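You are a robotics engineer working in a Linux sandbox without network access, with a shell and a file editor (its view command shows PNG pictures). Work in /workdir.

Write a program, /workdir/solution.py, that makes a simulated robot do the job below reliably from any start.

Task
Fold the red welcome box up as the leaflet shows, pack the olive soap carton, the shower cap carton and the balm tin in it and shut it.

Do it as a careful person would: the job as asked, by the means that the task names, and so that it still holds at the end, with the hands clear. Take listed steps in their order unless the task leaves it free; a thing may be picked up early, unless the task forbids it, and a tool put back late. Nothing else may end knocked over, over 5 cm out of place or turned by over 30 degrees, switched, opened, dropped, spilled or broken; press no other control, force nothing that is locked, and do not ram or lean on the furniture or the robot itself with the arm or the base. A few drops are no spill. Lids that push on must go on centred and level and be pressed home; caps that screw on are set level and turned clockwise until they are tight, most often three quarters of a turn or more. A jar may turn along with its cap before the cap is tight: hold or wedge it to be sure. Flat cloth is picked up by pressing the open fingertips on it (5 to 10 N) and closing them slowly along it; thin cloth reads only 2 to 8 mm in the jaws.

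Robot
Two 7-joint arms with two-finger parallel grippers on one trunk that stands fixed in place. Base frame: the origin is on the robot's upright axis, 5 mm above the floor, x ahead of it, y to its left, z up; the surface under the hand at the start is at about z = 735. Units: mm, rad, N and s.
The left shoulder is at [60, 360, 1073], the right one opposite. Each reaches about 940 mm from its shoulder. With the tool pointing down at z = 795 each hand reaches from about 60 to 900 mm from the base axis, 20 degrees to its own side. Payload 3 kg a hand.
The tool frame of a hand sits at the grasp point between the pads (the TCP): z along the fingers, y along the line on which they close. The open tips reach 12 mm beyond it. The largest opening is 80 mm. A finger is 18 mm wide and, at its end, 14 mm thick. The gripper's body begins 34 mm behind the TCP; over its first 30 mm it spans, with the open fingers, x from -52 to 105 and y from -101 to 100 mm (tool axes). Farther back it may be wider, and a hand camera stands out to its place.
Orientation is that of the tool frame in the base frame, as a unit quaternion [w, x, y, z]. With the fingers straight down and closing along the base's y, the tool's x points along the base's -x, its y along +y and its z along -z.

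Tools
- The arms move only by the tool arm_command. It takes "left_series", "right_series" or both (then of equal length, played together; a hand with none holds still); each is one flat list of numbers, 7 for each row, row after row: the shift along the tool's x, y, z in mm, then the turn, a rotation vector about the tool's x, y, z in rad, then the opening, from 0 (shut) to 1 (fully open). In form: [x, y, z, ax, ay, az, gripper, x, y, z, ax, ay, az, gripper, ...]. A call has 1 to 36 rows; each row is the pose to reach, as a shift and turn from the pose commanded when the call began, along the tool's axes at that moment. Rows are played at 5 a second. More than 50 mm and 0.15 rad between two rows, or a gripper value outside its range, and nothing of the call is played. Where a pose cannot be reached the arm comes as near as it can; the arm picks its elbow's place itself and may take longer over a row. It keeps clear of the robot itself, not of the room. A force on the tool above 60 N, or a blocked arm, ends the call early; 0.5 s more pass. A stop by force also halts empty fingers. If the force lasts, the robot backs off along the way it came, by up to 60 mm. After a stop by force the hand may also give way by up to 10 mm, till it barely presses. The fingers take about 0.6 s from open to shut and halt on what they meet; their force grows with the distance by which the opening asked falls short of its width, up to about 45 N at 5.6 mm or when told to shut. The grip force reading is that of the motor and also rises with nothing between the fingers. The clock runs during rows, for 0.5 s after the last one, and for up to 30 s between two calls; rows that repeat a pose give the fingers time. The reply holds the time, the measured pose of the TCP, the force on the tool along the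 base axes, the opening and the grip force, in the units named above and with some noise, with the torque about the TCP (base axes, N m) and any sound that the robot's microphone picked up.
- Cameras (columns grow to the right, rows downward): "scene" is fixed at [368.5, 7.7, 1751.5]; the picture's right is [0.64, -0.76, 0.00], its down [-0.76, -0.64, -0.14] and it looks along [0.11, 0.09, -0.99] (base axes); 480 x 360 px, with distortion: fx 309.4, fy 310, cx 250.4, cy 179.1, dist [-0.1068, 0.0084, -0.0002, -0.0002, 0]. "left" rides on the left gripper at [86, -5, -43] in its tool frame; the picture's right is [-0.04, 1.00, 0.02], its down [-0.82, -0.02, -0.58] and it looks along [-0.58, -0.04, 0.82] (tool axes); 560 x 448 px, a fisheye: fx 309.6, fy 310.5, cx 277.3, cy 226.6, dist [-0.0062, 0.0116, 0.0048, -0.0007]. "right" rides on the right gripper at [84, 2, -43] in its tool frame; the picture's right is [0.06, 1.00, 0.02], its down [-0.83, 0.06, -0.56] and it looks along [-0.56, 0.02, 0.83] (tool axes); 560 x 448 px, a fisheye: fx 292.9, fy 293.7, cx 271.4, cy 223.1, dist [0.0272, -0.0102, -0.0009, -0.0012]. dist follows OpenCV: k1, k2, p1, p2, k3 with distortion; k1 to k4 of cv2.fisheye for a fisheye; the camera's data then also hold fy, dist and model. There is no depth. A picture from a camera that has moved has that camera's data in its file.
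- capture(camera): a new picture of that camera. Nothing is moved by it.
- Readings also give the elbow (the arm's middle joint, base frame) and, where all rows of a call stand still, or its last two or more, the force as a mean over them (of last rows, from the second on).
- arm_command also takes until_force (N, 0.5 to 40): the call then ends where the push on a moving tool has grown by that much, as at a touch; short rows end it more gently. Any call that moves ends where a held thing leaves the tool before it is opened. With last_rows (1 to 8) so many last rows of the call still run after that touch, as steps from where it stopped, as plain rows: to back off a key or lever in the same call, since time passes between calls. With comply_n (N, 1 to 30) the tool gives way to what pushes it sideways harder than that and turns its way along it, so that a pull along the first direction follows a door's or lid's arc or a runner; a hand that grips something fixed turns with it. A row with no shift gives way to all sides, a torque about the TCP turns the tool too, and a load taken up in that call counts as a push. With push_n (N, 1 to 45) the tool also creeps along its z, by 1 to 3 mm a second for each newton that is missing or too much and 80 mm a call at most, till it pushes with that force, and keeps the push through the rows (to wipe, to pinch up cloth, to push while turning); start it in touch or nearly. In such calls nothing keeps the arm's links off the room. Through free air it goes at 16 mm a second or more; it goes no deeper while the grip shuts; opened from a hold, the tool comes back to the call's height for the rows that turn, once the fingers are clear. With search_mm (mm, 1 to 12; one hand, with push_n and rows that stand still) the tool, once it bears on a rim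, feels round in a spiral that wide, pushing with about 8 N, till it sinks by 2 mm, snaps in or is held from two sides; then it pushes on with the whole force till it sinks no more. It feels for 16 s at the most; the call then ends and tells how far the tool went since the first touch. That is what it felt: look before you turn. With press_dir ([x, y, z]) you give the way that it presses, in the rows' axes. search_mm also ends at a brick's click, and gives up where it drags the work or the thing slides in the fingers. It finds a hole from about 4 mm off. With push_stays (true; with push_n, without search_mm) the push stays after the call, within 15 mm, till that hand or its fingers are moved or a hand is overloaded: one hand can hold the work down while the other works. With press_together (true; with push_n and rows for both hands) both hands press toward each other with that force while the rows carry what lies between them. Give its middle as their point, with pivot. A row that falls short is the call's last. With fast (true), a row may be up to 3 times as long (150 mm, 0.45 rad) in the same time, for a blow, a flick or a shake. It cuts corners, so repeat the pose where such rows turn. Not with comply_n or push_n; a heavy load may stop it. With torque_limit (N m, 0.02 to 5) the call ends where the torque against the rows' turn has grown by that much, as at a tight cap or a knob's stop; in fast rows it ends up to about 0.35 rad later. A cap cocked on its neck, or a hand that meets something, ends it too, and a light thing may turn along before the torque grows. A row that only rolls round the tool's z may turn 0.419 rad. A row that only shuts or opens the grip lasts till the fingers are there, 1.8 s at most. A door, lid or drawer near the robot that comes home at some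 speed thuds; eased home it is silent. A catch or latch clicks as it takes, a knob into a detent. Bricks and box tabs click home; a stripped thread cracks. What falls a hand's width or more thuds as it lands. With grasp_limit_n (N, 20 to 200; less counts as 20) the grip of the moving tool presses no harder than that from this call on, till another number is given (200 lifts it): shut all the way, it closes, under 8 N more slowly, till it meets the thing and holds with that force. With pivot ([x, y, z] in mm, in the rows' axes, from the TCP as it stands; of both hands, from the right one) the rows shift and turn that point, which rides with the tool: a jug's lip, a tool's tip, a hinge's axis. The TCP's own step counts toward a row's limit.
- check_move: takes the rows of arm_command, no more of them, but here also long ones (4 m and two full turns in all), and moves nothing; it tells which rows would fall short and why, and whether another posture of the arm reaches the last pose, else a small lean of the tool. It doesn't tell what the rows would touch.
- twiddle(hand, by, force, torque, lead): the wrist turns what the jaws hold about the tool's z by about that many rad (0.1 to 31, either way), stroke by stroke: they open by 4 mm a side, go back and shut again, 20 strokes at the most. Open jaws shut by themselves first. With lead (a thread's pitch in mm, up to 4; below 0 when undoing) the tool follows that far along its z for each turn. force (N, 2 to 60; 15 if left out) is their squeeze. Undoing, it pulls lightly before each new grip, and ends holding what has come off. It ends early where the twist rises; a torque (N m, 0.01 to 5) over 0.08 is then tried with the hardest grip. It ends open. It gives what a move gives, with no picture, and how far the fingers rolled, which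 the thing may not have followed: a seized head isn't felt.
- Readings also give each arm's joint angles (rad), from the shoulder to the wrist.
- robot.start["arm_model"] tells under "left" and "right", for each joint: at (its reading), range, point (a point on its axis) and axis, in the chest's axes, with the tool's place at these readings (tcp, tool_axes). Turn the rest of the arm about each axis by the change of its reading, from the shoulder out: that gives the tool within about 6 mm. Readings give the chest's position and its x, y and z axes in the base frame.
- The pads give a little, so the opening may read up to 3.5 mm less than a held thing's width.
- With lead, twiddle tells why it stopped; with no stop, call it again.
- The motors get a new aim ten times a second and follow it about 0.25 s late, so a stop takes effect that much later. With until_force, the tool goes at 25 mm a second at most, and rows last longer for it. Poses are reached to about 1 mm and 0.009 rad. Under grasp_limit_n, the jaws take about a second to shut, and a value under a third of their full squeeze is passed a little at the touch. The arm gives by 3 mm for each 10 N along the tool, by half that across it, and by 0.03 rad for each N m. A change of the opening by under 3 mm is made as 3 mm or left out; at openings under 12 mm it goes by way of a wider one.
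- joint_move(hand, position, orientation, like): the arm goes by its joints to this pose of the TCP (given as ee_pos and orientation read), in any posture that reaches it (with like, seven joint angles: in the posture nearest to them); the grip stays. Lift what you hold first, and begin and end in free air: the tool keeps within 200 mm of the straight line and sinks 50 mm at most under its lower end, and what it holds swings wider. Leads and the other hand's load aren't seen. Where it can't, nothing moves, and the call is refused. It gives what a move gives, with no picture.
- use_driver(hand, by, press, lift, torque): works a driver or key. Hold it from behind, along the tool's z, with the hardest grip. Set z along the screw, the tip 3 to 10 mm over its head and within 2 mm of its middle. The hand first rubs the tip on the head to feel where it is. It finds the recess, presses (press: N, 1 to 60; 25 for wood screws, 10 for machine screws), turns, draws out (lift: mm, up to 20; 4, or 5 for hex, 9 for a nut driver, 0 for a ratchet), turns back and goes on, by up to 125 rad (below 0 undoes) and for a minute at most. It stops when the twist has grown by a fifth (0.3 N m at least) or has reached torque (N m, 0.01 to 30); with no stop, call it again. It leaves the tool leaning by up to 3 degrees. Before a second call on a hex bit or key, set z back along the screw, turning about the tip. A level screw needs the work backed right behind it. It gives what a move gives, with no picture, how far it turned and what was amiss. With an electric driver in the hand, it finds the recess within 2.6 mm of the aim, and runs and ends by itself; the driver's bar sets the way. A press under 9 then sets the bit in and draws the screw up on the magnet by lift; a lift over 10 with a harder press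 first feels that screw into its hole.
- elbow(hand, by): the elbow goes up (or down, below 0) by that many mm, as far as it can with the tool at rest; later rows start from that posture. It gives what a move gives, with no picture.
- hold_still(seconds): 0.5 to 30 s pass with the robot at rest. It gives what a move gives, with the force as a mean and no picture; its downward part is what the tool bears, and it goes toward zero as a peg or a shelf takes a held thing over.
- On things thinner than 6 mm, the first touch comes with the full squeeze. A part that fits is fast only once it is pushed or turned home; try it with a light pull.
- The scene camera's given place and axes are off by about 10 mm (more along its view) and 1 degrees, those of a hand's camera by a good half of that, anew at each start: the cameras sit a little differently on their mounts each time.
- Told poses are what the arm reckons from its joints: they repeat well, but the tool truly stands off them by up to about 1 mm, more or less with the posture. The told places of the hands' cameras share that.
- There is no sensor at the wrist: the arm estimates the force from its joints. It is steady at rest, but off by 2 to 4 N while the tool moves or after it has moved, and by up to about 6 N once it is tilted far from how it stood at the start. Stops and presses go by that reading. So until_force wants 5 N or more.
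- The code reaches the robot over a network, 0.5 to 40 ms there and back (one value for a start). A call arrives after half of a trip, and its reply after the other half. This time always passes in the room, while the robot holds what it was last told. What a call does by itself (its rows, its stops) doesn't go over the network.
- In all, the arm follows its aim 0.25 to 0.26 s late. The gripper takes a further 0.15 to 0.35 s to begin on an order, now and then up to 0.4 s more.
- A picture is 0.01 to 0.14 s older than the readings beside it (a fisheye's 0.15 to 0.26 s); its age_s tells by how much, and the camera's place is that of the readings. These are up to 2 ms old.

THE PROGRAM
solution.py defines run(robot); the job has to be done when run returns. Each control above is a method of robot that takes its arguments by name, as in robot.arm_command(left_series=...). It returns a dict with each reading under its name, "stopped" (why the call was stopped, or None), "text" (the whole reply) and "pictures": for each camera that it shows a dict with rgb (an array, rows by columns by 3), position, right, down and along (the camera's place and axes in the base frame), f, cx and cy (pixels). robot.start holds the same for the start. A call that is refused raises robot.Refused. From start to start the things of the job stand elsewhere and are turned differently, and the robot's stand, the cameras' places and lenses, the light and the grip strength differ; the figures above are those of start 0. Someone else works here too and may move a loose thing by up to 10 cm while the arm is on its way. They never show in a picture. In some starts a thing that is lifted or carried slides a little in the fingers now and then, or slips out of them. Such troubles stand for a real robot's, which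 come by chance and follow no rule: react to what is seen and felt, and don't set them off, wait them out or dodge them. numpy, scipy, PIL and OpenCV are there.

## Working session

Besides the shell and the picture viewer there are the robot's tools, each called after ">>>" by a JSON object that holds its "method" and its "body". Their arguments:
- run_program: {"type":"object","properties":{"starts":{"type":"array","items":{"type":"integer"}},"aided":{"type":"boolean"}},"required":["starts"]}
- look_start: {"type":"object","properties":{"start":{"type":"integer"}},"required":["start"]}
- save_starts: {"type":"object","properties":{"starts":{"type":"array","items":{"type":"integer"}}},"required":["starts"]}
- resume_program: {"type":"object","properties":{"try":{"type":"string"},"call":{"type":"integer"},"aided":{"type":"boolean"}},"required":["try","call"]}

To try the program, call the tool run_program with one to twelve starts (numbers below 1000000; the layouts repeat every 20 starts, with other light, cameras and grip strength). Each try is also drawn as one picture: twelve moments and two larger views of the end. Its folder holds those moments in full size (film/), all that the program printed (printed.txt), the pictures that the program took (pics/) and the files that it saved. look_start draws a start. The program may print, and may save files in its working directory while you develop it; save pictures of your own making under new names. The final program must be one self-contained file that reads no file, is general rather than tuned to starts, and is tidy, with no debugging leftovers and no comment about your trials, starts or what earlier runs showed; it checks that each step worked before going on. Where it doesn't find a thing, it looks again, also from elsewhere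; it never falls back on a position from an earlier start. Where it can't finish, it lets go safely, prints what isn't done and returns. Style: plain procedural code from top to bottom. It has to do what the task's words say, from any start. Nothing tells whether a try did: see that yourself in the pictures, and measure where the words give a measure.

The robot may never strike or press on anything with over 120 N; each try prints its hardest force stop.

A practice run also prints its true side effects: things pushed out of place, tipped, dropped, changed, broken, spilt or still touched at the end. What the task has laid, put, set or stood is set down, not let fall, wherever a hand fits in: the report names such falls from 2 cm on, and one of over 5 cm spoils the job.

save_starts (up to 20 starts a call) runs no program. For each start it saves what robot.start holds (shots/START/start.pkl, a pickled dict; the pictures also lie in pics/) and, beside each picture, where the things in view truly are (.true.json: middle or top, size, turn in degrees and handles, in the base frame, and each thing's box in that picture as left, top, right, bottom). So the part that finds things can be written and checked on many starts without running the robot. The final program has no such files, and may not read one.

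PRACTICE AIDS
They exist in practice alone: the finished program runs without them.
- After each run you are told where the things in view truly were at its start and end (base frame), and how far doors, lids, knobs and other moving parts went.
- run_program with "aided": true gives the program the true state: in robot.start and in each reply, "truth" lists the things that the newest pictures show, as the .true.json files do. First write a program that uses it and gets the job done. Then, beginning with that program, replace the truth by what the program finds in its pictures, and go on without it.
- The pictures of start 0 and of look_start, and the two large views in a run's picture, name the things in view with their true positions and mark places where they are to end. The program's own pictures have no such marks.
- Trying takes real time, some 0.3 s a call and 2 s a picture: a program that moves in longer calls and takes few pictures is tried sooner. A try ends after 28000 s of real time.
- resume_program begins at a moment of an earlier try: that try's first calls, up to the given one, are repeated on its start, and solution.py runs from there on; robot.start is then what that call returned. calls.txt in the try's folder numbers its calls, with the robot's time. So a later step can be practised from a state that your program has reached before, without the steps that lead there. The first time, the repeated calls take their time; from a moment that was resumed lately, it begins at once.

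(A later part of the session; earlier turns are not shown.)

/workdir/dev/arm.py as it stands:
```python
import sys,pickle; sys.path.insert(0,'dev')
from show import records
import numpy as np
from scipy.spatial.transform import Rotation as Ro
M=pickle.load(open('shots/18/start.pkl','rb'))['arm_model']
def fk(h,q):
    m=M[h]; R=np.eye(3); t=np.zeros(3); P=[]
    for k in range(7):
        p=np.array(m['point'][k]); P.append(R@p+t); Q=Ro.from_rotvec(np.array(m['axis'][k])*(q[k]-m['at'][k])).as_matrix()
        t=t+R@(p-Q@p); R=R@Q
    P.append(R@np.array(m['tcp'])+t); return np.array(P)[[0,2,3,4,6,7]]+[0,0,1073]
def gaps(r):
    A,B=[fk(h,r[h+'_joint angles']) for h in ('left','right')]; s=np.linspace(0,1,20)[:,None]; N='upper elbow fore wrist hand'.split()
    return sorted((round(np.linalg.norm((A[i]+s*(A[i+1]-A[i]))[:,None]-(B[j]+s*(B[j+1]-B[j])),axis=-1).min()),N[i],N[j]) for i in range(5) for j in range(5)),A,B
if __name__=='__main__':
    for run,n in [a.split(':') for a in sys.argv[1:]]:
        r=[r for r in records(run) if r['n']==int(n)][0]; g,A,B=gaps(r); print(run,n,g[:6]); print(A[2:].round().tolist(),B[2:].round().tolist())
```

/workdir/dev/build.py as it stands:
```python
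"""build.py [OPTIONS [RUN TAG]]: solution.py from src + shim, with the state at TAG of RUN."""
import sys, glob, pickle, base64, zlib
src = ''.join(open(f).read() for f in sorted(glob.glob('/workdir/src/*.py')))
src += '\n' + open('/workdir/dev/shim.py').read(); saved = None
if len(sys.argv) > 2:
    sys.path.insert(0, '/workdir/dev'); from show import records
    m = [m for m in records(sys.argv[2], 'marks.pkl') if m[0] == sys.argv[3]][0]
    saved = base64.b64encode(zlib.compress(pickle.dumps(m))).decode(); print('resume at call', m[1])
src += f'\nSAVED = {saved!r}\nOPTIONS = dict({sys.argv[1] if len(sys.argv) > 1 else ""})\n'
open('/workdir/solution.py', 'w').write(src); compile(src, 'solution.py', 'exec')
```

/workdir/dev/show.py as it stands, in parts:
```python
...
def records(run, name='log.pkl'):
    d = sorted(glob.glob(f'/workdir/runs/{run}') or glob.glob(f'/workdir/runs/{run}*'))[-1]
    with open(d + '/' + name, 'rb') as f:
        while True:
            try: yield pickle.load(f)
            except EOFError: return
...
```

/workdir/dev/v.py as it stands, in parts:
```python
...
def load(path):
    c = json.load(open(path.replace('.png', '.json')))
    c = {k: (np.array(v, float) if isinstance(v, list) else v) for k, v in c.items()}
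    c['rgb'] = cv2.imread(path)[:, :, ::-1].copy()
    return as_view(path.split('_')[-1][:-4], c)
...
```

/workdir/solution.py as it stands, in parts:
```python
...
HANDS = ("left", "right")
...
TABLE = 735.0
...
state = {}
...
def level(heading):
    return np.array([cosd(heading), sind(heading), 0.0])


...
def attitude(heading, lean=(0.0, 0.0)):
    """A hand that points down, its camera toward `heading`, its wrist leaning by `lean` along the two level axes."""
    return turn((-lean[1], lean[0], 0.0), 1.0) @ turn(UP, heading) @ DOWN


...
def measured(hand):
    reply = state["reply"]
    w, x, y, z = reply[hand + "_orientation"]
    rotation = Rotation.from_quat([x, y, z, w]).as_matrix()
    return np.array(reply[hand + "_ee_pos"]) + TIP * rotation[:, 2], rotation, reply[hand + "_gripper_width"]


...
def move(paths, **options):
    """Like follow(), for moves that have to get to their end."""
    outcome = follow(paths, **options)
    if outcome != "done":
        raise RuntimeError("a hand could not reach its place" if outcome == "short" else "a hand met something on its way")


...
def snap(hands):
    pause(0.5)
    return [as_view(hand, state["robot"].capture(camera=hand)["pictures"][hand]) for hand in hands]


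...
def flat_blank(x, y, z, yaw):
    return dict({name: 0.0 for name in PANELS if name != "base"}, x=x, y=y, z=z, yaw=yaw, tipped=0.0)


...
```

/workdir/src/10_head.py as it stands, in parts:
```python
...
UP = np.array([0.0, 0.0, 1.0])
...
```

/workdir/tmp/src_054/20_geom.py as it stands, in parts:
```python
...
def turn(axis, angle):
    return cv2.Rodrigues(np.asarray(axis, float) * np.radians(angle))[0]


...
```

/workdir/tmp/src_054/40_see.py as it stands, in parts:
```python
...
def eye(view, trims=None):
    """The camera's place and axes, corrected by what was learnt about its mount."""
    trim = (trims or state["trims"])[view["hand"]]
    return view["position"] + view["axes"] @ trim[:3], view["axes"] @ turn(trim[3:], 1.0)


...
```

```bash
cd /workdir && python3 - <<'E'
import pickle,glob,json,numpy as np
for s in range(20):
    p=pickle.load(open(f'shots/{s}/start.pkl','rb'))
    f=glob.glob(f'shots/{s}/**/*scene*.true.json',recursive=True)
    T=json.load(open(f[0])); T=T if isinstance(T,list) else T.get('things',T)
    d={t['name']:t for t in T}
    o=[(n[:6],np.round(t['centre'][:2]).astype(int).tolist(),round(t.get('yaw',0))) for n,t in d.items() if 'welcome' not in n and 'centre' in t and n.split()[0] not in ('olive','shower','balm','goal')]
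    print(s,np.round(p['right_ee_pos']).astype(int).tolist(),np.round(p['right_elbow']).astype(int).tolist(),np.round(p['left_ee_pos']).astype(int).tolist(),o)
E
```

```text
0 [480, -70, 1026] [112, -323, 1393] [531, 378, 1027] [('toilet', [506, -62], 38)]
1 [481, -59, 971] [139, -305, 1385] [575, 380, 996] [('toilet', [468, -37], -66), ('box le', [766, 214], -98)]
2 [478, -264, 1002] [55, -350, 1399] [665, 216, 1010] [('toilet', [460, -159], 158), ('fire e', [611, -519], 169)]
3 [613, -155, 1073] [175, -321, 1376] [558, 294, 1003] [('box le', [743, 155], -97), ('fire e', [663, -349], -178)]
4 [614, -191, 1024] [181, -326, 1374] [534, 314, 1082] [('toilet', [572, -197], 109), ('fire e', [677, -421], 177)]
5 [606, -334, 1038] [152, -356, 1386] [483, 251, 989] [('fire e', [736, -398], 173)]
6 [540, -187, 1047] [112, -339, 1395] [486, 263, 981] [('toilet', [625, -229], 66)]
7 [655, -225, 980] [224, -329, 1354] [596, 324, 1057] [('toilet', [473, -184], -98), ('fire e', [613, -507], 170), ('box le', [811, 10], -113)]
8 [529, -206, 1072] [88, -346, 1398] [620, 248, 1012] []
9 [592, -311, 1050] [137, -353, 1390] [564, 306, 1003] [('fire e', [625, -500], 171), ('box le', [794, 129], -96)]
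10 [596, -297, 982] [168, -348, 1381] [494, 249, 976] [('fire e', [619, -464], 173), ('toilet', [444, -184], 72)]
11 [554, -318, 1041] [104, -354, 1397] [602, 262, 1004] [('fire e', [773, -442], 176), ('toilet', [580, -182], -76)]
12 [540, -225, 1025] [111, -343, 1395] [490, 166, 1078] [('toilet', [579, -162], 97), ('fire e', [781, -383], -175)]
13 [461, -283, 1011] [30, -355, 1398] [570, 213, 1076] [('toilet', [529, -206], -113), ('fire e', [712, -462], 176), ('box le', [844, 133], -94)]
14 [468, -234, 1041] [33, -355, 1398] [628, 252, 1072] [('toilet', [546, -157], -38), ('fire e', [724, -420], 173)]
15 [551, -284, 1012] [116, -349, 1395] [523, 254, 1053] [('toilet', [604, -207], -78), ('fire e', [764, -468], 169)]
16 [661, -186, 975] [235, -317, 1345] [523, 261, 1063] [('toilet', [691, -138], -12)]
17 [455, -276, 1027] [17, -358, 1397] [658, 124, 972] [('box le', [842, -53], -104), ('toilet', [567, -232], -173)]
18 [592, -267, 1068] [136, -346, 1390] [543, 302, 1047] [('toilet', [549, -189], 72), ('fire e', [804, -422], -177)]
19 [589, -304, 1062] [131, -352, 1392] [503, 204, 1045] [('toilet', [587, -180], -79), ('fire e', [819, -438], -172)]
```

```bash
cd /workdir && cat src/40_see.py
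```

```text
# ---------------------------------------------------------------- seeing the box

def as_view(hand, picture):
    return dict(picture, hand=hand, rgb=picture["rgb"].astype(np.float32),
                axes=np.stack([picture["right"], picture["down"], picture["along"]], axis=1))


def snap(hands):
    pause(0.5)
    return [as_view(hand, state["robot"].capture(camera=hand)["pictures"][hand]) for hand in hands]


def eye(view, trims=None):
    """The camera's place and axes, corrected by what was learnt about its mount."""
    trim = (trims or state["trims"])[view["hand"]]
    return view["position"] + view["axes"] @ trim[:3], view["axes"] @ turn(trim[3:], 1.0)


def project(view, points, trims=None):
    place, axes = eye(view, trims)
    local = (points - place) @ axes
    radius = np.hypot(local[..., 0], local[..., 1]) + 1e-9
    angle = np.arctan2(radius, local[..., 2])
    square = np.minimum(angle, 1.2) ** 2
    k = view["dist"]
    scale = angle * (1 + square * (k[0] + square * (k[1] + square * (k[2] + square * k[3])))) / radius
    return np.stack([view["f"] * local[..., 0] * scale + view["cx"], view["fy"] * local[..., 1] * scale + view["cy"]], axis=-1)


def in_picture(view, pixels):
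    height, width = view["rgb"].shape[:2]
    column, row = pixels[..., 0], pixels[..., 1]
    lit = np.hypot(column - view["cx"], row - view["cy"]) < 0.52 * width
    return lit & (column > 2) & (column < width - 3) & (row > 2) & (row < height - 3)


def colours_at(view, pixels):
    pixels = pixels.astype(np.float32)
    return cv2.remap(view["rgb"], pixels[..., 0], pixels[..., 1], cv2.INTER_LINEAR)


def redness(colours):
    return (colours[..., 0] - colours[..., 1]) / (colours[..., 0] + colours[..., 1] + 12.0)


def tint_of(colours):
    """Red and blue against green, which light and shade hardly change."""
    logs = np.log(colours + 6.0)
    return logs[..., ::2] - logs[..., 1:2]


def from_above(view, height, xs=MAP_X, ys=MAP_Y):
    """The picture laid out on a level plane, and which cells of the plane it covers."""
    pixels = project(view, np.stack(np.meshgrid(xs, ys, [height], indexing="ij"), axis=-1)[:, :, 0])
    return colours_at(view, pixels), in_picture(view, pixels)


def flat_blank(x, y, z, yaw):
    return dict({name: 0.0 for name in PANELS if name != "base"}, x=x, y=y, z=z, yaw=yaw, tipped=0.0)


def footprint(box):
    cells = np.zeros((MAP_X.size, MAP_Y.size), np.uint8)
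    for name, (rotation, shift) in panel_frames(box).items():
        corners = np.array(PANELS[name][3]) @ rotation[:, :2].T + shift
        cv2.fillConvexPoly(cells, np.round((corners[:, 1::-1] - [MAP_Y[0], MAP_X[0]]) / CELL).astype(np.int32), 1)
    return cells


def find_blank(views, height):
    """The flat blank's rough place, by matching its outline with what is red on the table; None if it isn't there."""
    votes = np.zeros((MAP_X.size, MAP_Y.size), np.float32)
    for view in views:
        colours, seen = from_above(view, height)
        votes += seen * np.where(redness(colours) > 0.33, 1.5, -1.0)
    votes = np.pad(np.clip(votes, -1, 1), 80)
    best = (0.0, None)
    for yaw in range(-180, 180, 4):
        shape = footprint(flat_blank(MAP_X[80], MAP_Y[80], height, yaw))[:161, :161].astype(np.float32)
        scores = cv2.matchTemplate(votes, 2 * shape - cv2.dilate(shape, np.ones((9, 9))), cv2.TM_CCORR) / shape.sum()
        row, column = np.unravel_index(scores.argmax(), scores.shape)
        if scores.max() > best[0]:
            best = (scores.max(), flat_blank(MAP_X[row], MAP_Y[column], height, yaw))
    return best[1] if best[0] > 0.8 else None


def bare_table(view):
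    """The cells in which this view shows the table's top, whose tint it learns from the cells around the blank."""
    colours, seen = from_above(view, state["box"]["z"])
    colours = cv2.GaussianBlur(colours, (0, 0), 0.8)
    tint, light = tint_of(colours), colours[..., 1]
    away = ndimage.distance_transform_edt(1 - footprint(state["box"])) * CELL
    ring = seen & (away > 12) & (away < 60) & (redness(colours) < 0.15)
    if ring.sum() < 400:
        return np.zeros_like(seen)
    ring &= tint[..., 0] < np.percentile(tint[ring][:, 0], 20) + 0.08
    usual = state["table tint"][view["hand"]] = np.median(tint[ring], axis=0)
    alike = seen & np.all(np.abs(tint - usual) < [0.1, 0.3], axis=-1) & (light > 0.2 * np.median(light[ring]))
    return ndimage.binary_opening(alike, iterations=2)


def map_table(views):
    """Note the table's near edge and, for each cell, the distance to the nearest thing other than the blank."""
    box = state["box"]
    blank = ndimage.binary_dilation(footprint(box), iterations=3)
    parts, _ = ndimage.label(np.any([bare_table(view) for view in views], axis=0) | blank)
    free = parts == np.median(parts[blank])
    cells = np.stack(np.meshgrid(MAP_X, MAP_Y, indexing="ij"), axis=-1)
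    rim = cells[free & ~np.roll(free, 1, axis=0) & ~blank & (np.abs(cells[..., 1] - box["y"]) < 450)]
    lines = [(level(skew)[:2], offset) for skew in np.arange(-25, 25, 0.5) for offset in level(skew) @ to_world((0, 40, 0)) - np.arange(40, 350, 2)]
    state["edge"] = max(lines, key=lambda line: np.sum(np.abs(rim @ line[0] - line[1]) < 4))
    free = ~ndimage.binary_opening(~free & (on_table(cells) > 15), iterations=2)
    state["room"] = (ndimage.distance_transform_edt(free) - ndimage.distance_transform_edt(~free)) * CELL


def room_at(points):
    cells = (np.asarray(points)[..., :2] - [MAP_X[0], MAP_Y[0]]) / CELL
    return ndimage.map_coordinates(state["room"], np.moveaxis(cells, -1, 0), order=1, mode="nearest")


def on_table(points):
    """How far points lie behind the table's near edge."""
    return np.asarray(points)[..., :2] @ state["edge"][0] - state["edge"][1]


def rim_samples():
    """Points along both rims of every panel: panel numbers, points and directions, in the flat blank."""
    samples = []
    for number, (_, _, _, outline) in enumerate(PANELS.values()):
        for start, end in zip(np.array(outline), np.roll(outline, -1, axis=0)):
            length = np.linalg.norm(end - start)
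            way = (end - start) / length
            for along in np.linspace(4, length - 4, int(length / 6)):
                samples += [(number, *(start + along * way), face, *way, 0.0) for face in (-CARD / 2, CARD / 2)]
    samples = np.array(samples)
    return samples[:, 0].astype(int), samples[:, 1:4], samples[:, 4:]


def placed(box, numbers, points):
    frames = list(panel_frames(box).values())
    rotations, shifts = np.array([frame[0] for frame in frames]), np.array([frame[1] for frame in frames])
    return np.einsum("nij,nj->ni", rotations[numbers], points) + shifts[numbers]


def first_hits(box, place, targets):
    """For rays from `place` through `targets`: the number of the panel met first (-1 for none) and where (1 at the target)."""
    nearest = np.full(len(targets), np.inf)
    numbers = np.full(len(targets), -1)
    for number, (name, (rotation, shift)) in enumerate(panel_frames(box).items()):
        corners = np.array(PANELS[name][3])
        edges = np.roll(corners, -1, axis=0) - corners
        normals = np.vstack([np.stack([edges[:, 1], -edges[:, 0], 0 * edges[:, 0]], axis=1), UP, -UP])
        limits = np.append(np.sum(normals[:-2, :2] * corners, axis=1), [CARD / 2, CARD / 2])
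        slopes = (targets - place) @ rotation @ normals.T + 1e-12
        crossings = (limits - normals @ rotation.T @ (place - shift)) / slopes
        enters = np.where(slopes < 0, crossings, 0.0).max(axis=1)
        hit = (enters < np.where(slopes > 0, crossings, np.inf).min(axis=1)) & (enters < nearest)
        nearest[hit], numbers[hit] = enters[hit], number
    return numbers, nearest


def outline_matches(view, box, span):
    """Pair the rim points that stand against the background with the red border within `span` pixels of them."""
    numbers, points, ways = rim_samples()
    place = eye(view)[0]
    spots = placed(box, numbers, points)
    ahead = placed(box, numbers, points + ways)
    across = np.cross(ahead - spots, spots - place)
    across /= np.linalg.norm(across, axis=1, keepdims=True)
    covered = {step: first_hits(box, place, spots + step * across)[0] >= 0 for step in (-5.0, -2.5, -0.2, 0.2, 2.5, 5.0)}
    outward = sum(way * (covered[-0.2 * way] & covered[-2.5 * way] & ~covered[0.2 * way] & ~covered[2.5 * way] & ~covered[5.0 * way]) for way in (1, -1))
    pixels = project(view, spots)
    normals = (project(view, ahead) - pixels)[:, ::-1] * [1, -1]
    normals *= np.sign(np.sum(normals * (project(view, spots + across * outward[:, None]) - pixels), axis=1, keepdims=True))
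    keep = (outward != 0) & in_picture(view, pixels)
    if not keep.any():
        return numbers[:0], points[:0], pixels[:0], normals[:0], numbers[:0]
    numbers, points, pixels, normals = numbers[keep], points[keep], pixels[keep], normals[keep]
    normals /= np.linalg.norm(normals, axis=1, keepdims=True)

    steps = np.arange(-span - 3, span + 3.1, 0.5)
    tracks = pixels[:, None] + steps[:, None] * normals[:, None]
    colours = colours_at(view, tracks)
    red, seen = redness(colours), in_picture(view, tracks)
    fall = (red[:, :-12] + red[:, 4:-8] - red[:, 8:-4] - red[:, 12:]) / 2
    fall *= (red[:, 2:-10] > 0.3) & (red[:, 12:] < 0.25) & seen[:, 12:] & seen[:, :-12]
    best = np.argmax(fall * (1 - 0.4 * np.abs(steps[6:-6]) / span), axis=1)
    rows = np.arange(len(best))
    excess = (colours[..., 0] - colours[..., 1])[rows[:, None], best[:, None] + np.arange(13)]
    inside, outside = excess[:, :3].mean(axis=1, keepdims=True), excess[:, -2:].mean(axis=1, keepdims=True)
    share = np.clip((excess - outside) / np.maximum(inside - outside, 1.0), 0, 1)
    found = pixels + (steps[best] - 0.25 + 0.5 * share.sum(axis=1))[:, None] * normals
    good = fall[rows, best] > 0.2
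    return numbers[good], points[good], found[good], normals[good], numbers


def fit_box(views, box, spreads, spans=(14, 7, 3, 3), trim=False):
    """Fit the box's outline to the views.  `spreads` names what may change and how sure it was before.

    With `trim` the cameras' mounts are fitted too.  Gives the box and the share of its outline that was found in place.
    """
    names = list(spreads)
    prior = np.array([box[name] for name in names] + [0.0] * 12 * trim)
    spread = np.array(list(spreads.values()) + [6.0, 6.0, 6.0, 0.6, 0.6, 0.6] * 2 * trim)
    values = np.concatenate([prior[:len(names)]] + [state["trims"][hand] for hand in HANDS if trim])

    def unpack(values):
        return dict(box, **dict(zip(names, values))), dict(zip(HANDS, values[-12:].reshape(2, 6))) if trim else state["trims"]

    def misses(values):
        trial, trims = unpack(values)
        return np.concatenate([np.sum((project(view, placed(trial, numbers, points), trims) - found) * normals, axis=1)
                               for view, (numbers, points, found, normals, _) in zip(views, matches)])

    for span in spans:
        matches = [outline_matches(view, unpack(values)[0], span) for view in views]
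        for _ in range(3):
            miss = misses(values)
            slopes = np.stack([misses(values + 0.01 * unit) - miss for unit in np.eye(len(values))], axis=1) / 0.01
            weights = 0.5 / (1 + (miss / (0.25 * span)) ** 2)
            values = values - np.linalg.solve(slopes.T @ (slopes * weights[:, None]) + np.diag(spread ** -2.0),
                                              slopes.T @ (weights * miss) + (values - prior) / spread ** 2)
        state["trims"] = unpack(values)[1]
    return unpack(values)[0], np.sum(np.abs(misses(values)) < 1.5) / max(1, sum(len(match[4]) for match in matches))


def search_box(views, box, ranges):
    """Try place, turn and the angles in `ranges`, one after the other, for the best cover of what is red in the views.

    Gives the box and the share of its silhouette that is wrong.
    """
    outlines = [np.array(panel[3]) for panel in PANELS.values()]
    outlines = [np.concatenate([corners + part * (np.roll(corners, -1, axis=0) - corners) for part in (0, 0.25, 0.5, 0.75)], axis=1).reshape(-1, 2) for corners in outlines]
    numbers = np.concatenate([np.full(len(outline), number) for number, outline in enumerate(outlines)])
    points = np.pad(np.concatenate(outlines), ((0, 0), (0, 1)))
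    votes = []
    for view in views:
        red = redness(cv2.blur(view["rgb"], (3, 3))[::2, ::2])
        votes.append(np.select([red > 0.28, red < -0.01], [1.0, -1.0], -0.2))

    def silhouettes(trial):
        spots = placed(trial, numbers, points)
        masks = [np.zeros(vote.shape, np.uint8) for vote in votes]
        for view, mask in zip(views, masks):
            eighths = np.round(4 * project(view, spots)).astype(np.int32)
            for number in range(len(PANELS)):
                cv2.fillPoly(mask, [eighths[numbers == number]], 1, shift=3)
        return masks

    def score(trial):
        change = sum(abs(trial[name] - box[name]) for name in ranges)
        return sum(vote[mask > 0].sum() for vote, mask in zip(votes, silhouettes(trial))) - 0.7 * change

    limits = {name: (box[name] - reach, box[name] + reach) for name, reach in (("x", 130), ("y", 130), ("yaw", 60))}
    best = box
    for width in (1.0, 1.0, 0.5, 0.3, 0.2, 0.1, 0.1, 1.0, 0.1, 0.05, 0.05, 0.03):
        for name, (low, high) in dict(limits, **ranges).items():
            values = np.linspace(max(low, best[name] - width * (high - low)), min(high, best[name] + width * (high - low)), 17)
            best = max([best] + [dict(best, **{name: value}) for value in values], key=score)
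    masks = silhouettes(best)
    wrong = sum(np.sum((vote < -0.5) & (mask > 0)) + np.sum((vote > 0) & (cv2.dilate(mask, np.ones((31, 31))) > mask)) for vote, mask in zip(votes, masks))
    return best, wrong / max(1, sum(int(mask.sum()) for mask in masks))
```

```bash
cd /workdir && cp solution.py tmp/sol_059.py && cat > dev/w1.py <<'E'

def run(robot):
    state.update({"robot": robot, "reply": robot.start, "box": flat_blank(0.0, 0.0, TABLE, 0.0), "share": 0.0, "clicks": 0, "carrying": False,
                  "packed": [], "table tint": {}, "trims": {hand: np.zeros(6) for hand in HANDS}})
    state.update({hand: measured(hand) for hand in HANDS})
    move({"right": [(np.array([420.0, 20, 900]), attitude(200), 80)]})
    views = []
    for p, h in (((520, 150, 1250), 60), ((300, 120, 1300), 85)):
        move({"left": [(np.array(p, float), attitude(h, 52 * level(h)), 80)]})
        views += snap(["left"])
    pickle.dump(views, open('views.pkl', 'wb'))
E
python3 dev/build.py && cat dev/w1.py >> solution.py
```

```text
(no output)
```

>>> {"method": "run_program", "body": {"starts": [5,2], "aided": true}}

```text
start 5: the program ran to its end; ended at 12 s after 7 calls; force stops 0; side effects: none; picture: runs/060_start5/film.png
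truly, at the start (base frame, mm): red welcome box middle [571.0, 240.0, 732.0], turned -6.0 degrees; olive soap carton middle [733.0, -164.0, 744.0], turned -75.0 degrees; red welcome box inside top [571.0, 241.0, 734.0], turned -6.0 degrees; shower cap carton middle [643.0, -167.0, 744.0], turned 122.0 degrees; balm tin middle [574.0, -179.0, 744.0], turned -84.0 degrees; fire extinguisher middle [736.0, -398.0, 899.0], turned 173.0 degrees; red welcome box left side middle [460.0, 252.0, 732.0], turned to -0.0 degrees (shut 90.0, open 0.0); red welcome box left back ear middle [470.0, 343.0, 732.0], turned to 0.0 degrees (shut 90.0, open 0.0); red welcome box left front ear middle [449.0, 160.0, 732.0], turned to -0.0 degrees (shut 90.0, open 0.0); red welcome box back wall middle [581.0, 331.0, 732.0], turned to -0.0 degrees (shut 90.0, open 0.0); red welcome box front wall middle [561.0, 148.0, 732.0], turned to -0.0 degrees (shut 90.0, open 0.0); red welcome box wall top middle [557.0, 119.0, 732.0], turned to -0.0 degrees (shut 90.0, open 0.0); red welcome box inner wall middle [554.0, 91.0, 732.0], turned to -0.0 degrees (shut 90.0, open 0.0); red welcome box left lid wing middle [491.0, 432.0, 732.0], turned to 0.0 degrees (shut 90.0, open 0.0); red welcome box lid middle [591.0, 418.0, 732.0], turned to -0.0 degrees (shut 90.0, open 0.0); red welcome box right side middle [682.0, 227.0, 732.0], turned to -0.0 degrees (shut 90.0, open 0.0)
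truly, at the end (base frame, mm): red welcome box middle [571.0, 240.0, 732.0], turned -6.0 degrees; olive soap carton middle [733.0, -164.0, 744.0], turned -75.0 degrees; red welcome box inside top [571.0, 241.0, 734.0], turned -6.0 degrees; shower cap carton middle [643.0, -167.0, 744.0], turned 122.0 degrees; balm tin middle [574.0, -179.0, 744.0], turned -84.0 degrees; red welcome box left front ear middle [449.0, 160.0, 732.0], turned to -0.0 degrees (shut 90.0, open 0.0); red welcome box inner wall middle [554.0, 91.0, 732.0], turned to -0.0 degrees (shut 90.0, open 0.0); red welcome box wall top middle [557.0, 119.0, 732.0], turned to -0.0 degrees (shut 90.0, open 0.0); red welcome box front wall middle [561.0, 148.0, 732.0], turned to -0.0 degrees (shut 90.0, open 0.0); red welcome box left side middle [460.0, 252.0, 732.0], turned to -0.0 degrees (shut 90.0, open 0.0); red welcome box right front ear middle [672.0, 135.0, 732.0], turned to -0.0 degrees (shut 90.0, open 0.0); toiletries tray middle [652.0, -172.0, 737.0], turned 85.0 degrees; red welcome box left back ear middle [470.0, 343.0, 732.0], turned to 0.0 degrees (shut 90.0, open 0.0); red welcome box right side middle [682.0, 227.0, 732.0], turned to -0.0 degrees (shut 90.0, open 0.0); red welcome box back wall middle [581.0, 331.0, 732.0], turned to -0.0 degrees (shut 90.0, open 0.0); red welcome box right back ear middle [693.0, 318.0, 732.0], turned to 0.0 degrees (shut 90.0, open 0.0)
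truly, parts that move: red welcome box left side turns from 90 (shut) to 0 (open) degrees: -0 at the start, -0 to -0 on the way, -0 at the end; red welcome box left back ear turns from 90 (shut) to 0 (open) degrees: 0 at the start, 0 to 0 on the way, 0 at the end; red welcome box left front ear turns from 90 (shut) to 0 (open) degrees: -0 at the start, -0 to -0 on the way, -0 at the end; red welcome box back wall turns from 90 (shut) to 0 (open) degrees: -0 at the start, -0 to -0 on the way, -0 at the end; red welcome box front wall turns from 90 (shut) to 0 (open) degrees: -0 at the start, -0 to -0 on the way, -0 at the end; red welcome box wall top turns from 90 (shut) to 0 (open) degrees: -0 at the start, -0 to -0 on the way, -0 at the end; red welcome box inner wall turns from 90 (shut) to 0 (open) degrees: -0 at the start, -0 to -0 on the way, -0 at the end; red welcome box left lid wing turns from 90 (shut) to 0 (open) degrees: 0 at the start, 0 to 0 on the way, 0 at the end

start 2: the program ran to its end; ended at 11 s after 7 calls; force stops 0; side effects: none; picture: runs/060_start2/film.png
truly, at the start (base frame, mm): red welcome box middle [559.0, 136.0, 750.0], turned -15.0 degrees; olive soap carton middle [500.0, -96.0, 763.0], turned -144.0 degrees; red welcome box inside top [559.0, 138.0, 752.0], turned -15.0 degrees; shower cap carton middle [443.0, -150.0, 762.0], turned -64.0 degrees; balm tin middle [441.0, -223.0, 762.0], turned -102.0 degrees; red welcome box right back ear middle [690.0, 196.0, 750.0], turned to 0.0 degrees (shut 90.0, open 0.0); red welcome box right lid wing middle [703.0, 286.0, 750.0], turned to 0.0 degrees (shut 90.0, open 0.0); toiletries tray middle [460.0, -159.0, 755.0], turned 158.0 degrees; red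 welcome box back wall middle [582.0, 225.0, 750.0], turned to -0.0 degrees (shut 90.0, open 0.0); red welcome box right side middle [667.0, 107.0, 750.0], turned to -0.0 degrees (shut 90.0, open 0.0); red welcome box lid middle [604.0, 309.0, 750.0], turned to -0.0 degrees (shut 90.0, open 0.0); red welcome box lid flap middle [626.0, 389.0, 750.0], turned to 0.0 degrees (shut 90.0, open 0.0); fire extinguisher middle [611.0, -519.0, 914.0], turned 169.0 degrees; red welcome box left back ear middle [474.0, 253.0, 750.0], turned to 0.0 degrees (shut 90.0, open 0.0); red welcome box left lid wing middle [508.0, 338.0, 750.0], turned to 0.0 degrees (shut 90.0, open 0.0); red welcome box right front ear middle [643.0, 18.0, 750.0], turned to -0.0 degrees (shut 90.0, open 0.0)
truly, at the end (base frame, mm): red welcome box middle [559.0, 136.0, 750.0], turned -15.0 degrees; olive soap carton middle [500.0, -96.0, 763.0], turned -144.0 degrees; red welcome box inside top [559.0, 138.0, 752.0], turned -15.0 degrees; shower cap carton middle [443.0, -150.0, 762.0], turned -64.0 degrees; balm tin middle [441.0, -223.0, 762.0], turned -102.0 degrees; red welcome box left front ear middle [427.0, 75.0, 750.0], turned to -0.0 degrees (shut 90.0, open 0.0); red welcome box inner wall middle [520.0, -9.0, 750.0], turned to -0.0 degrees (shut 90.0, open 0.0); red welcome box wall top middle [528.0, 19.0, 750.0], turned to -0.0 degrees (shut 90.0, open 0.0); red welcome box front wall middle [535.0, 47.0, 750.0], turned to -0.0 degrees (shut 90.0, open 0.0); red welcome box left side middle [450.0, 165.0, 750.0], turned to -0.0 degrees (shut 90.0, open 0.0); toiletries tray middle [460.0, -159.0, 755.0], turned 158.0 degrees; red welcome box right front ear middle [643.0, 18.0, 750.0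], turned to -0.0 degrees (shut 90.0, open 0.0); red welcome box left back ear middle [474.0, 253.0, 750.0], turned to 0.0 degrees (shut 90.0, open 0.0); red welcome box back wall middle [582.0, 225.0, 750.0], turned to -0.0 degrees (shut 90.0, open 0.0); red welcome box right side middle [667.0, 107.0, 750.0], turned to -0.0 degrees (shut 90.0, open 0.0); red welcome box right back ear middle [690.0, 196.0, 750.0], turned to 0.0 degrees (shut 90.0, open 0.0)
truly, parts that move: red welcome box right back ear turns from 90 (shut) to 0 (open) degrees: 0 at the start, 0 to 0 on the way, 0 at the end; red welcome box right lid wing turns from 90 (shut) to 0 (open) degrees: 0 at the start, 0 to 0 on the way, 0 at the end; red welcome box back wall turns from 90 (shut) to 0 (open) degrees: -0 at the start, -0 to -0 on the way, -0 at the end; red welcome box right side turns from 90 (shut) to 0 (open) degrees: -0 at the start, -0 to -0 on the way, -0 at the end; red welcome box lid turns from 90 (shut) to 0 (open) degrees: -0 at the start, -0 to -0 on the way, -0 at the end; red welcome box lid flap turns from 90 (shut) to 0 (open) degrees: 0 at the start, 0 to 0 on the way, 0 at the end; red welcome box left back ear turns from 90 (shut) to 0 (open) degrees: 0 at the start, 0 to 0 on the way, 0 at the end; red welcome box left lid wing turns from 90 (shut) to 0 (open) degrees: 0 at the start, 0 to 0 on the way, 0 at the end
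```

```bash
cd /workdir && python3 - <<'E'
import pickle,numpy as np,cv2
rows=[np.hstack([v['rgb'] for v in pickle.load(open(f'runs/060_start{s}/views.pkl','rb'))]) for s in (5,2)]
im=(np.vstack(rows)/255)**0.6*255
cv2.imwrite('tmp/a.png',im[...,::-1].astype(np.uint8))
E
```

```text
(no output)
```

View /workdir/tmp/a.png

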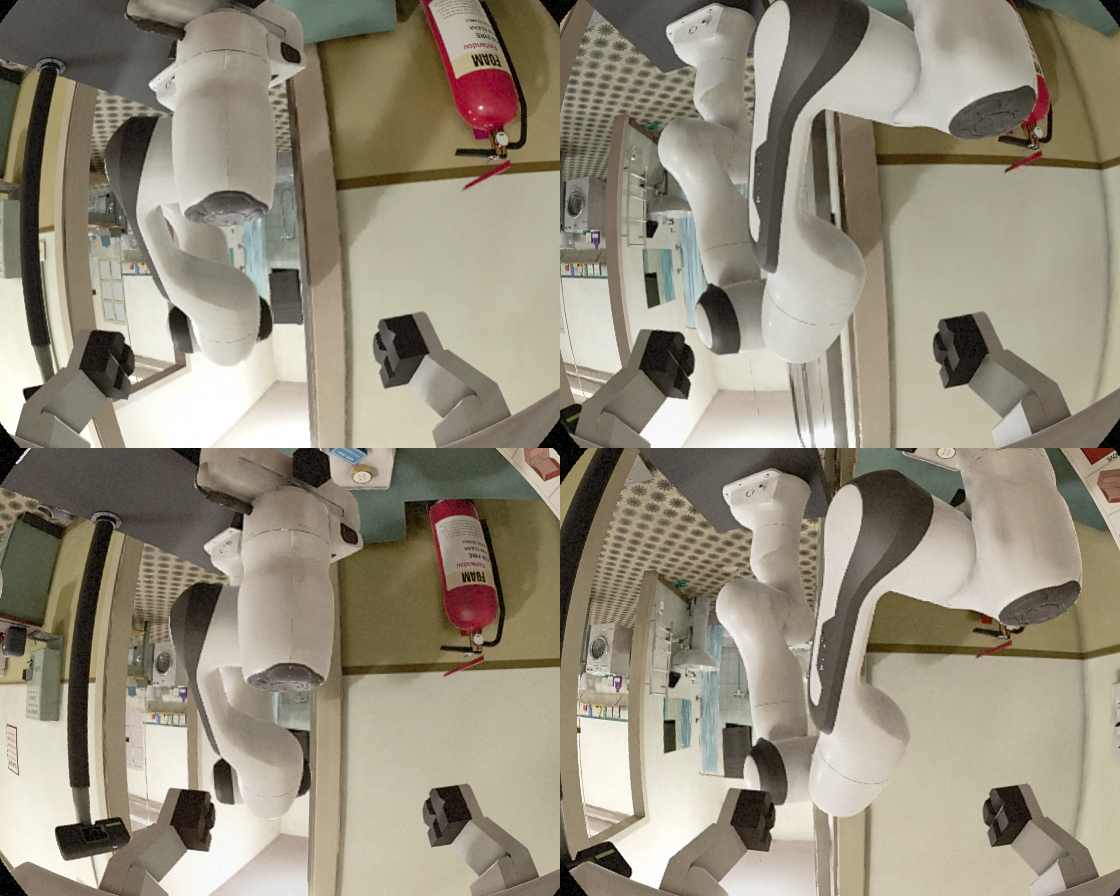

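```bash
cd /workdir && python3 - <<'E'
import pickle,numpy as np,cv2
def ray(v,c,r):
    K=np.array([[v['f'],0,v['cx']],[0,v['fy'],v['cy']],[0,0,1]]); p=cv2.fisheye.undistortPoints(np.array([[[c,r]]],float),K,np.array(v['dist'],float))[0,0]
    return v['position'][:2],(v['axes']@[p[0],p[1],1])[:2]
for s,pts in ((5,[((300,150),(278,150)),((332,150),(313,150)),((311,400),(286,400)),((346,400),(329,400))]),(2,[((312,420),(276,420)),((340,420),(306,420))])):
    V=pickle.load(open(f'runs/060_start{s}/views.pkl','rb'))
    for a,b in pts:
        p,d=ray(V[0],*a); q,e=ray(V[1],*b); t=np.linalg.solve(np.stack([d,-e],1),np.array(q)-p); print(s,(p+t[0]*d).round())
E
```

```text
5 [ 295. -439.]
5 [ 369. -449.]
5 [ 277. -453.]
5 [ 372. -440.]
2 [ 188. -507.]
2 [ 264. -538.]
```

```bash
cd /workdir && cat > dev/corner.py <<'E'
import sys,glob,os,json,pickle; sys.path.insert(0,'dev')
from show import records, turn, UP
import numpy as np
C={}
for d in sorted(glob.glob('runs/0[3-6]*')):
    s=int(d.split('start')[1])%20
    if s in C or not os.path.exists(d+'/log.pkl'): continue
    for r in records(os.path.basename(d)):
        for t in r.get('truth',[]):
            if t['name'].startswith('fire'): C[s]=t
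for f in glob.glob('shots/*/**/*.true.json',recursive=True):
    s=int(f.split('/')[1])%20; T=json.load(open(f)); T=T if isinstance(T,list) else T.get('things',T)
    for t in T:
        if t['name'].startswith('fire'): C.setdefault(s,t)
out={s:(np.array(t['centre'])+turn(UP,t['yaw']-180)@[-435,-72,0],t['yaw']-180) for s,t in C.items()}
for s in sorted(C): print(s,np.round(C[s]['centre']),round(C[s]['yaw']),out[s][0][:2].round())
pickle.dump(out,open('tmp/corners.pkl','wb'))
E
python3 dev/corner.py; grep -h "place back" runs/05[79]*/log.txt runs/047*/log.txt | sed 's/np.float64//g' | cut -c1-80
```

```text
0 [ 817. -223.  902.] -167 [ 409. -391.]
1 [ 745. -283.  906.] -171 [ 327. -422.]
2 [ 611. -519.  914.] 169 [ 170. -507.]
3 [ 663. -349.  899.] -178 [ 231. -436.]
4 [ 677. -421.  917.] 177 [ 239. -470.]
5 [ 736. -398.  899.] 173 [ 295. -416.]
6 [ 673. -490.  908.] 169 [ 232. -478.]
7 [ 613. -507.  902.] 170 [ 172. -502.]
8 [ 764. -517.  906.] 167 [ 324. -489.]
9 [ 625. -500.  907.] 171 [ 184. -503.]
10 [ 619. -464.  895.] 173 [ 178. -482.]
11 [ 773. -442.  913.] 176 [ 334. -483.]
12 [ 781. -383.  912.] -175 [ 354. -493.]
13 [ 712. -462.  912.] 176 [ 273. -503.]
14 [ 724. -420.  899.] 173 [ 283. -438.]
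15 [ 764. -468.  899.] 169 [ 323. -456.]
17 [ 668. -548.  900.] 172 [ 227. -559.]
18 [ 804. -422.  908.] -177 [ 373. -517.]
19 [ 819. -438.  916.] -172 [ 398. -570.]
# place back ((36.94469377051889), (526.0), (172.0), 5)
# place back ((92.97673735210401), (454.0), (164.0), -10)
# place back ((93.05109367896044), (438.0), (140.0), -10)
# place back ((35.677353540723075), (526.0), (164.0), 5)
# place back ((43.78948993573222), (486.0), (100.0), -10)
# place back ((35.677353540723075), (526.0), (164.0), 5)
# place back ((35.677353540723075), (526.0), (164.0), 5)
# place back ((103.03452064003838), (566.0), (108.0), -10)
# place back ((35.677353540723075), (526.0), (164.0), 5)
# place back ((35.677353540723075), (526.0), (164.0), 5)
# place back ((93.05109367896044), (438.0), (140.0), -10)
# place back ((45.66732556642473), (478.0), (92.0), -10)
# place back ((43.78948993573222), (486.0), (100.0), -10)
# place back ((35.677353540723075), (526.0), (164.0), 5)
# place back ((103.15240633574814), (566.0), (108.0), -10)
# place back ((39.60485378722021), (542.0), (164.0), 5)
```

```bash
cd /workdir && cat > dev/elb.py <<'E'
import sys,glob,os,pickle; sys.path.insert(0,'dev')
from show import records, turn, UP
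from arm import M, Ro, gaps
import numpy as np
C=pickle.load(open('tmp/corners.pkl','rb'))
def balls(q):
    m=M['right']; R=np.eye(3); t=np.zeros(3); P=[]; A=[]
    for k in range(7):
        p=np.array(m['point'][k]); P.append(R@p+t); A.append(R@m['axis'][k]); Q=Ro.from_rotvec(np.array(m['axis'][k])*(q[k]-m['at'][k])).as_matrix()
        t=t+R@(p-Q@p); R=R@Q
    B=[(P[3]+s*A[3],58,'elbow') for s in (-60,0,60)]+[(P[3]+s*(P[4]-P[3]),62,'fore') for s in np.linspace(.2,1,6)]+[(P[6],65,'wrist')]
    return B
def clearance(s,q):
    c,yaw=C[s]; R=turn(UP,yaw); out=[]
    for p,r,n in balls(q):
        l=R.T@(p-c); out.append((np.hypot(max(0,-l[0]),max(0,l[1]))-r,n))
    return min(out)
if __name__=='__main__':
  for d in sorted(sum([glob.glob(f'runs/{a}*') for a in sys.argv[1:]],[])):
    worst={}; s=int(d.split('start')[1])%20; arm=(1e9,)
    for r in records(os.path.basename(d)):
        if 'right_elbow' in r:
            t=r['tag'].strip('+').split()[0]; g=gaps(r)[0][0]; arm=min(arm,(*g,t,r['n']))
            if s not in C: continue
            g,part=clearance(s,r['right_joint angles'])
            if g<worst.get(t,(1e9,))[0]: worst[t]=(g,r['n'],part,r['right_joint angles'][2],'!' if 'leant' in r['text'] else '')
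    print(os.path.basename(d),' '.join(f'{t}:{g:.0f}@{n}({p},j3={j:.1f}){l}' for t,(g,n,p,j,l) in worst.items() if g<45),arm)
E
python3 dev/elb.py 039_start5 047 057 059
```

```text
039_start5 fold_ears:-6@91(elbow,j3=0.8)! (139, 'hand', 'hand', 'fold_sides', 48)
047_start40  (105, 'hand', 'hand', 'fold_front', 170)
047_start43  (105, 'hand', 'hand', 'fold_front', 119)
047_start44  (105, 'hand', 'hand', 'fold_front', 119)
047_start45 lay_out:22@45(elbow,j3=0.4) fold_sides:8@76(elbow,j3=0.5) fold_ears:-7@95(elbow,j3=0.6)! (161, 'hand', 'hand', 'fold_sides', 59)
047_start49  (103, 'hand', 'hand', 'fold_front', 130)
047_start52  (106, 'hand', 'hand', 'fold_front', 119)
047_start55  (103, 'hand', 'hand', 'fold_front', 119)
047_start56  (106, 'hand', 'hand', 'fold_front', 119)
057_start40  (105, 'hand', 'hand', 'fold_front', 162)
057_start41  (106, 'hand', 'hand', 'fold_front', 125)
057_start43 fold_back:13@176(fore,j3=-0.6) fold_flap:21@193(fore,j3=-0.6) set_tray_down:35@244(fore,j3=-0.5) pack:2@281(fore,j3=-0.7) shut:24@353(fore,j3=-0.5) (105, 'hand', 'hand', 'fold_front', 154)
057_start45 shut:6@352(fore,j3=-1.1)! (107, 'hand', 'hand', 'fold_front', 150)
057_start49 fold_back:40@192(fore,j3=-0.5) fold_wings:37@254(elbow,j3=-1.3) pack:38@273(elbow,j3=-0.6) shut:23@362(elbow,j3=-0.7)! (105, 'hand', 'hand', 'fold_front', 136)
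057_start52 shut:11@349(elbow,j3=-1.7)! (105, 'hand', 'hand', 'fold_front', 124)
059_start42 fold_back:-4@188(elbow,j3=-0.9)! (105, 'hand', 'hand', 'fold_front', 153)
059_start47 fold_back:11@166(elbow,j3=-0.7) fold_flap:23@193(elbow,j3=-0.6) set_tray_down:26@241(elbow,j3=-0.5) pack:22@332(elbow,j3=-0.6) shut:22@356(elbow,j3=-0.6) (106, 'hand', 'hand', 'fold_front', 142)
059_start48  (104, 'hand', 'hand', 'fold_front', 221)
059_start50 fold_back:0@183(elbow,j3=-0.7)! (105, 'hand', 'hand', 'fold_front', 148)
059_start55  (103, 'fore', 'hand', 'fold_back', 193)
059_start65  (109, 'hand', 'hand', 'fold_front', 156)
059_start72  (106, 'hand', 'hand', 'fold_front', 131)
```

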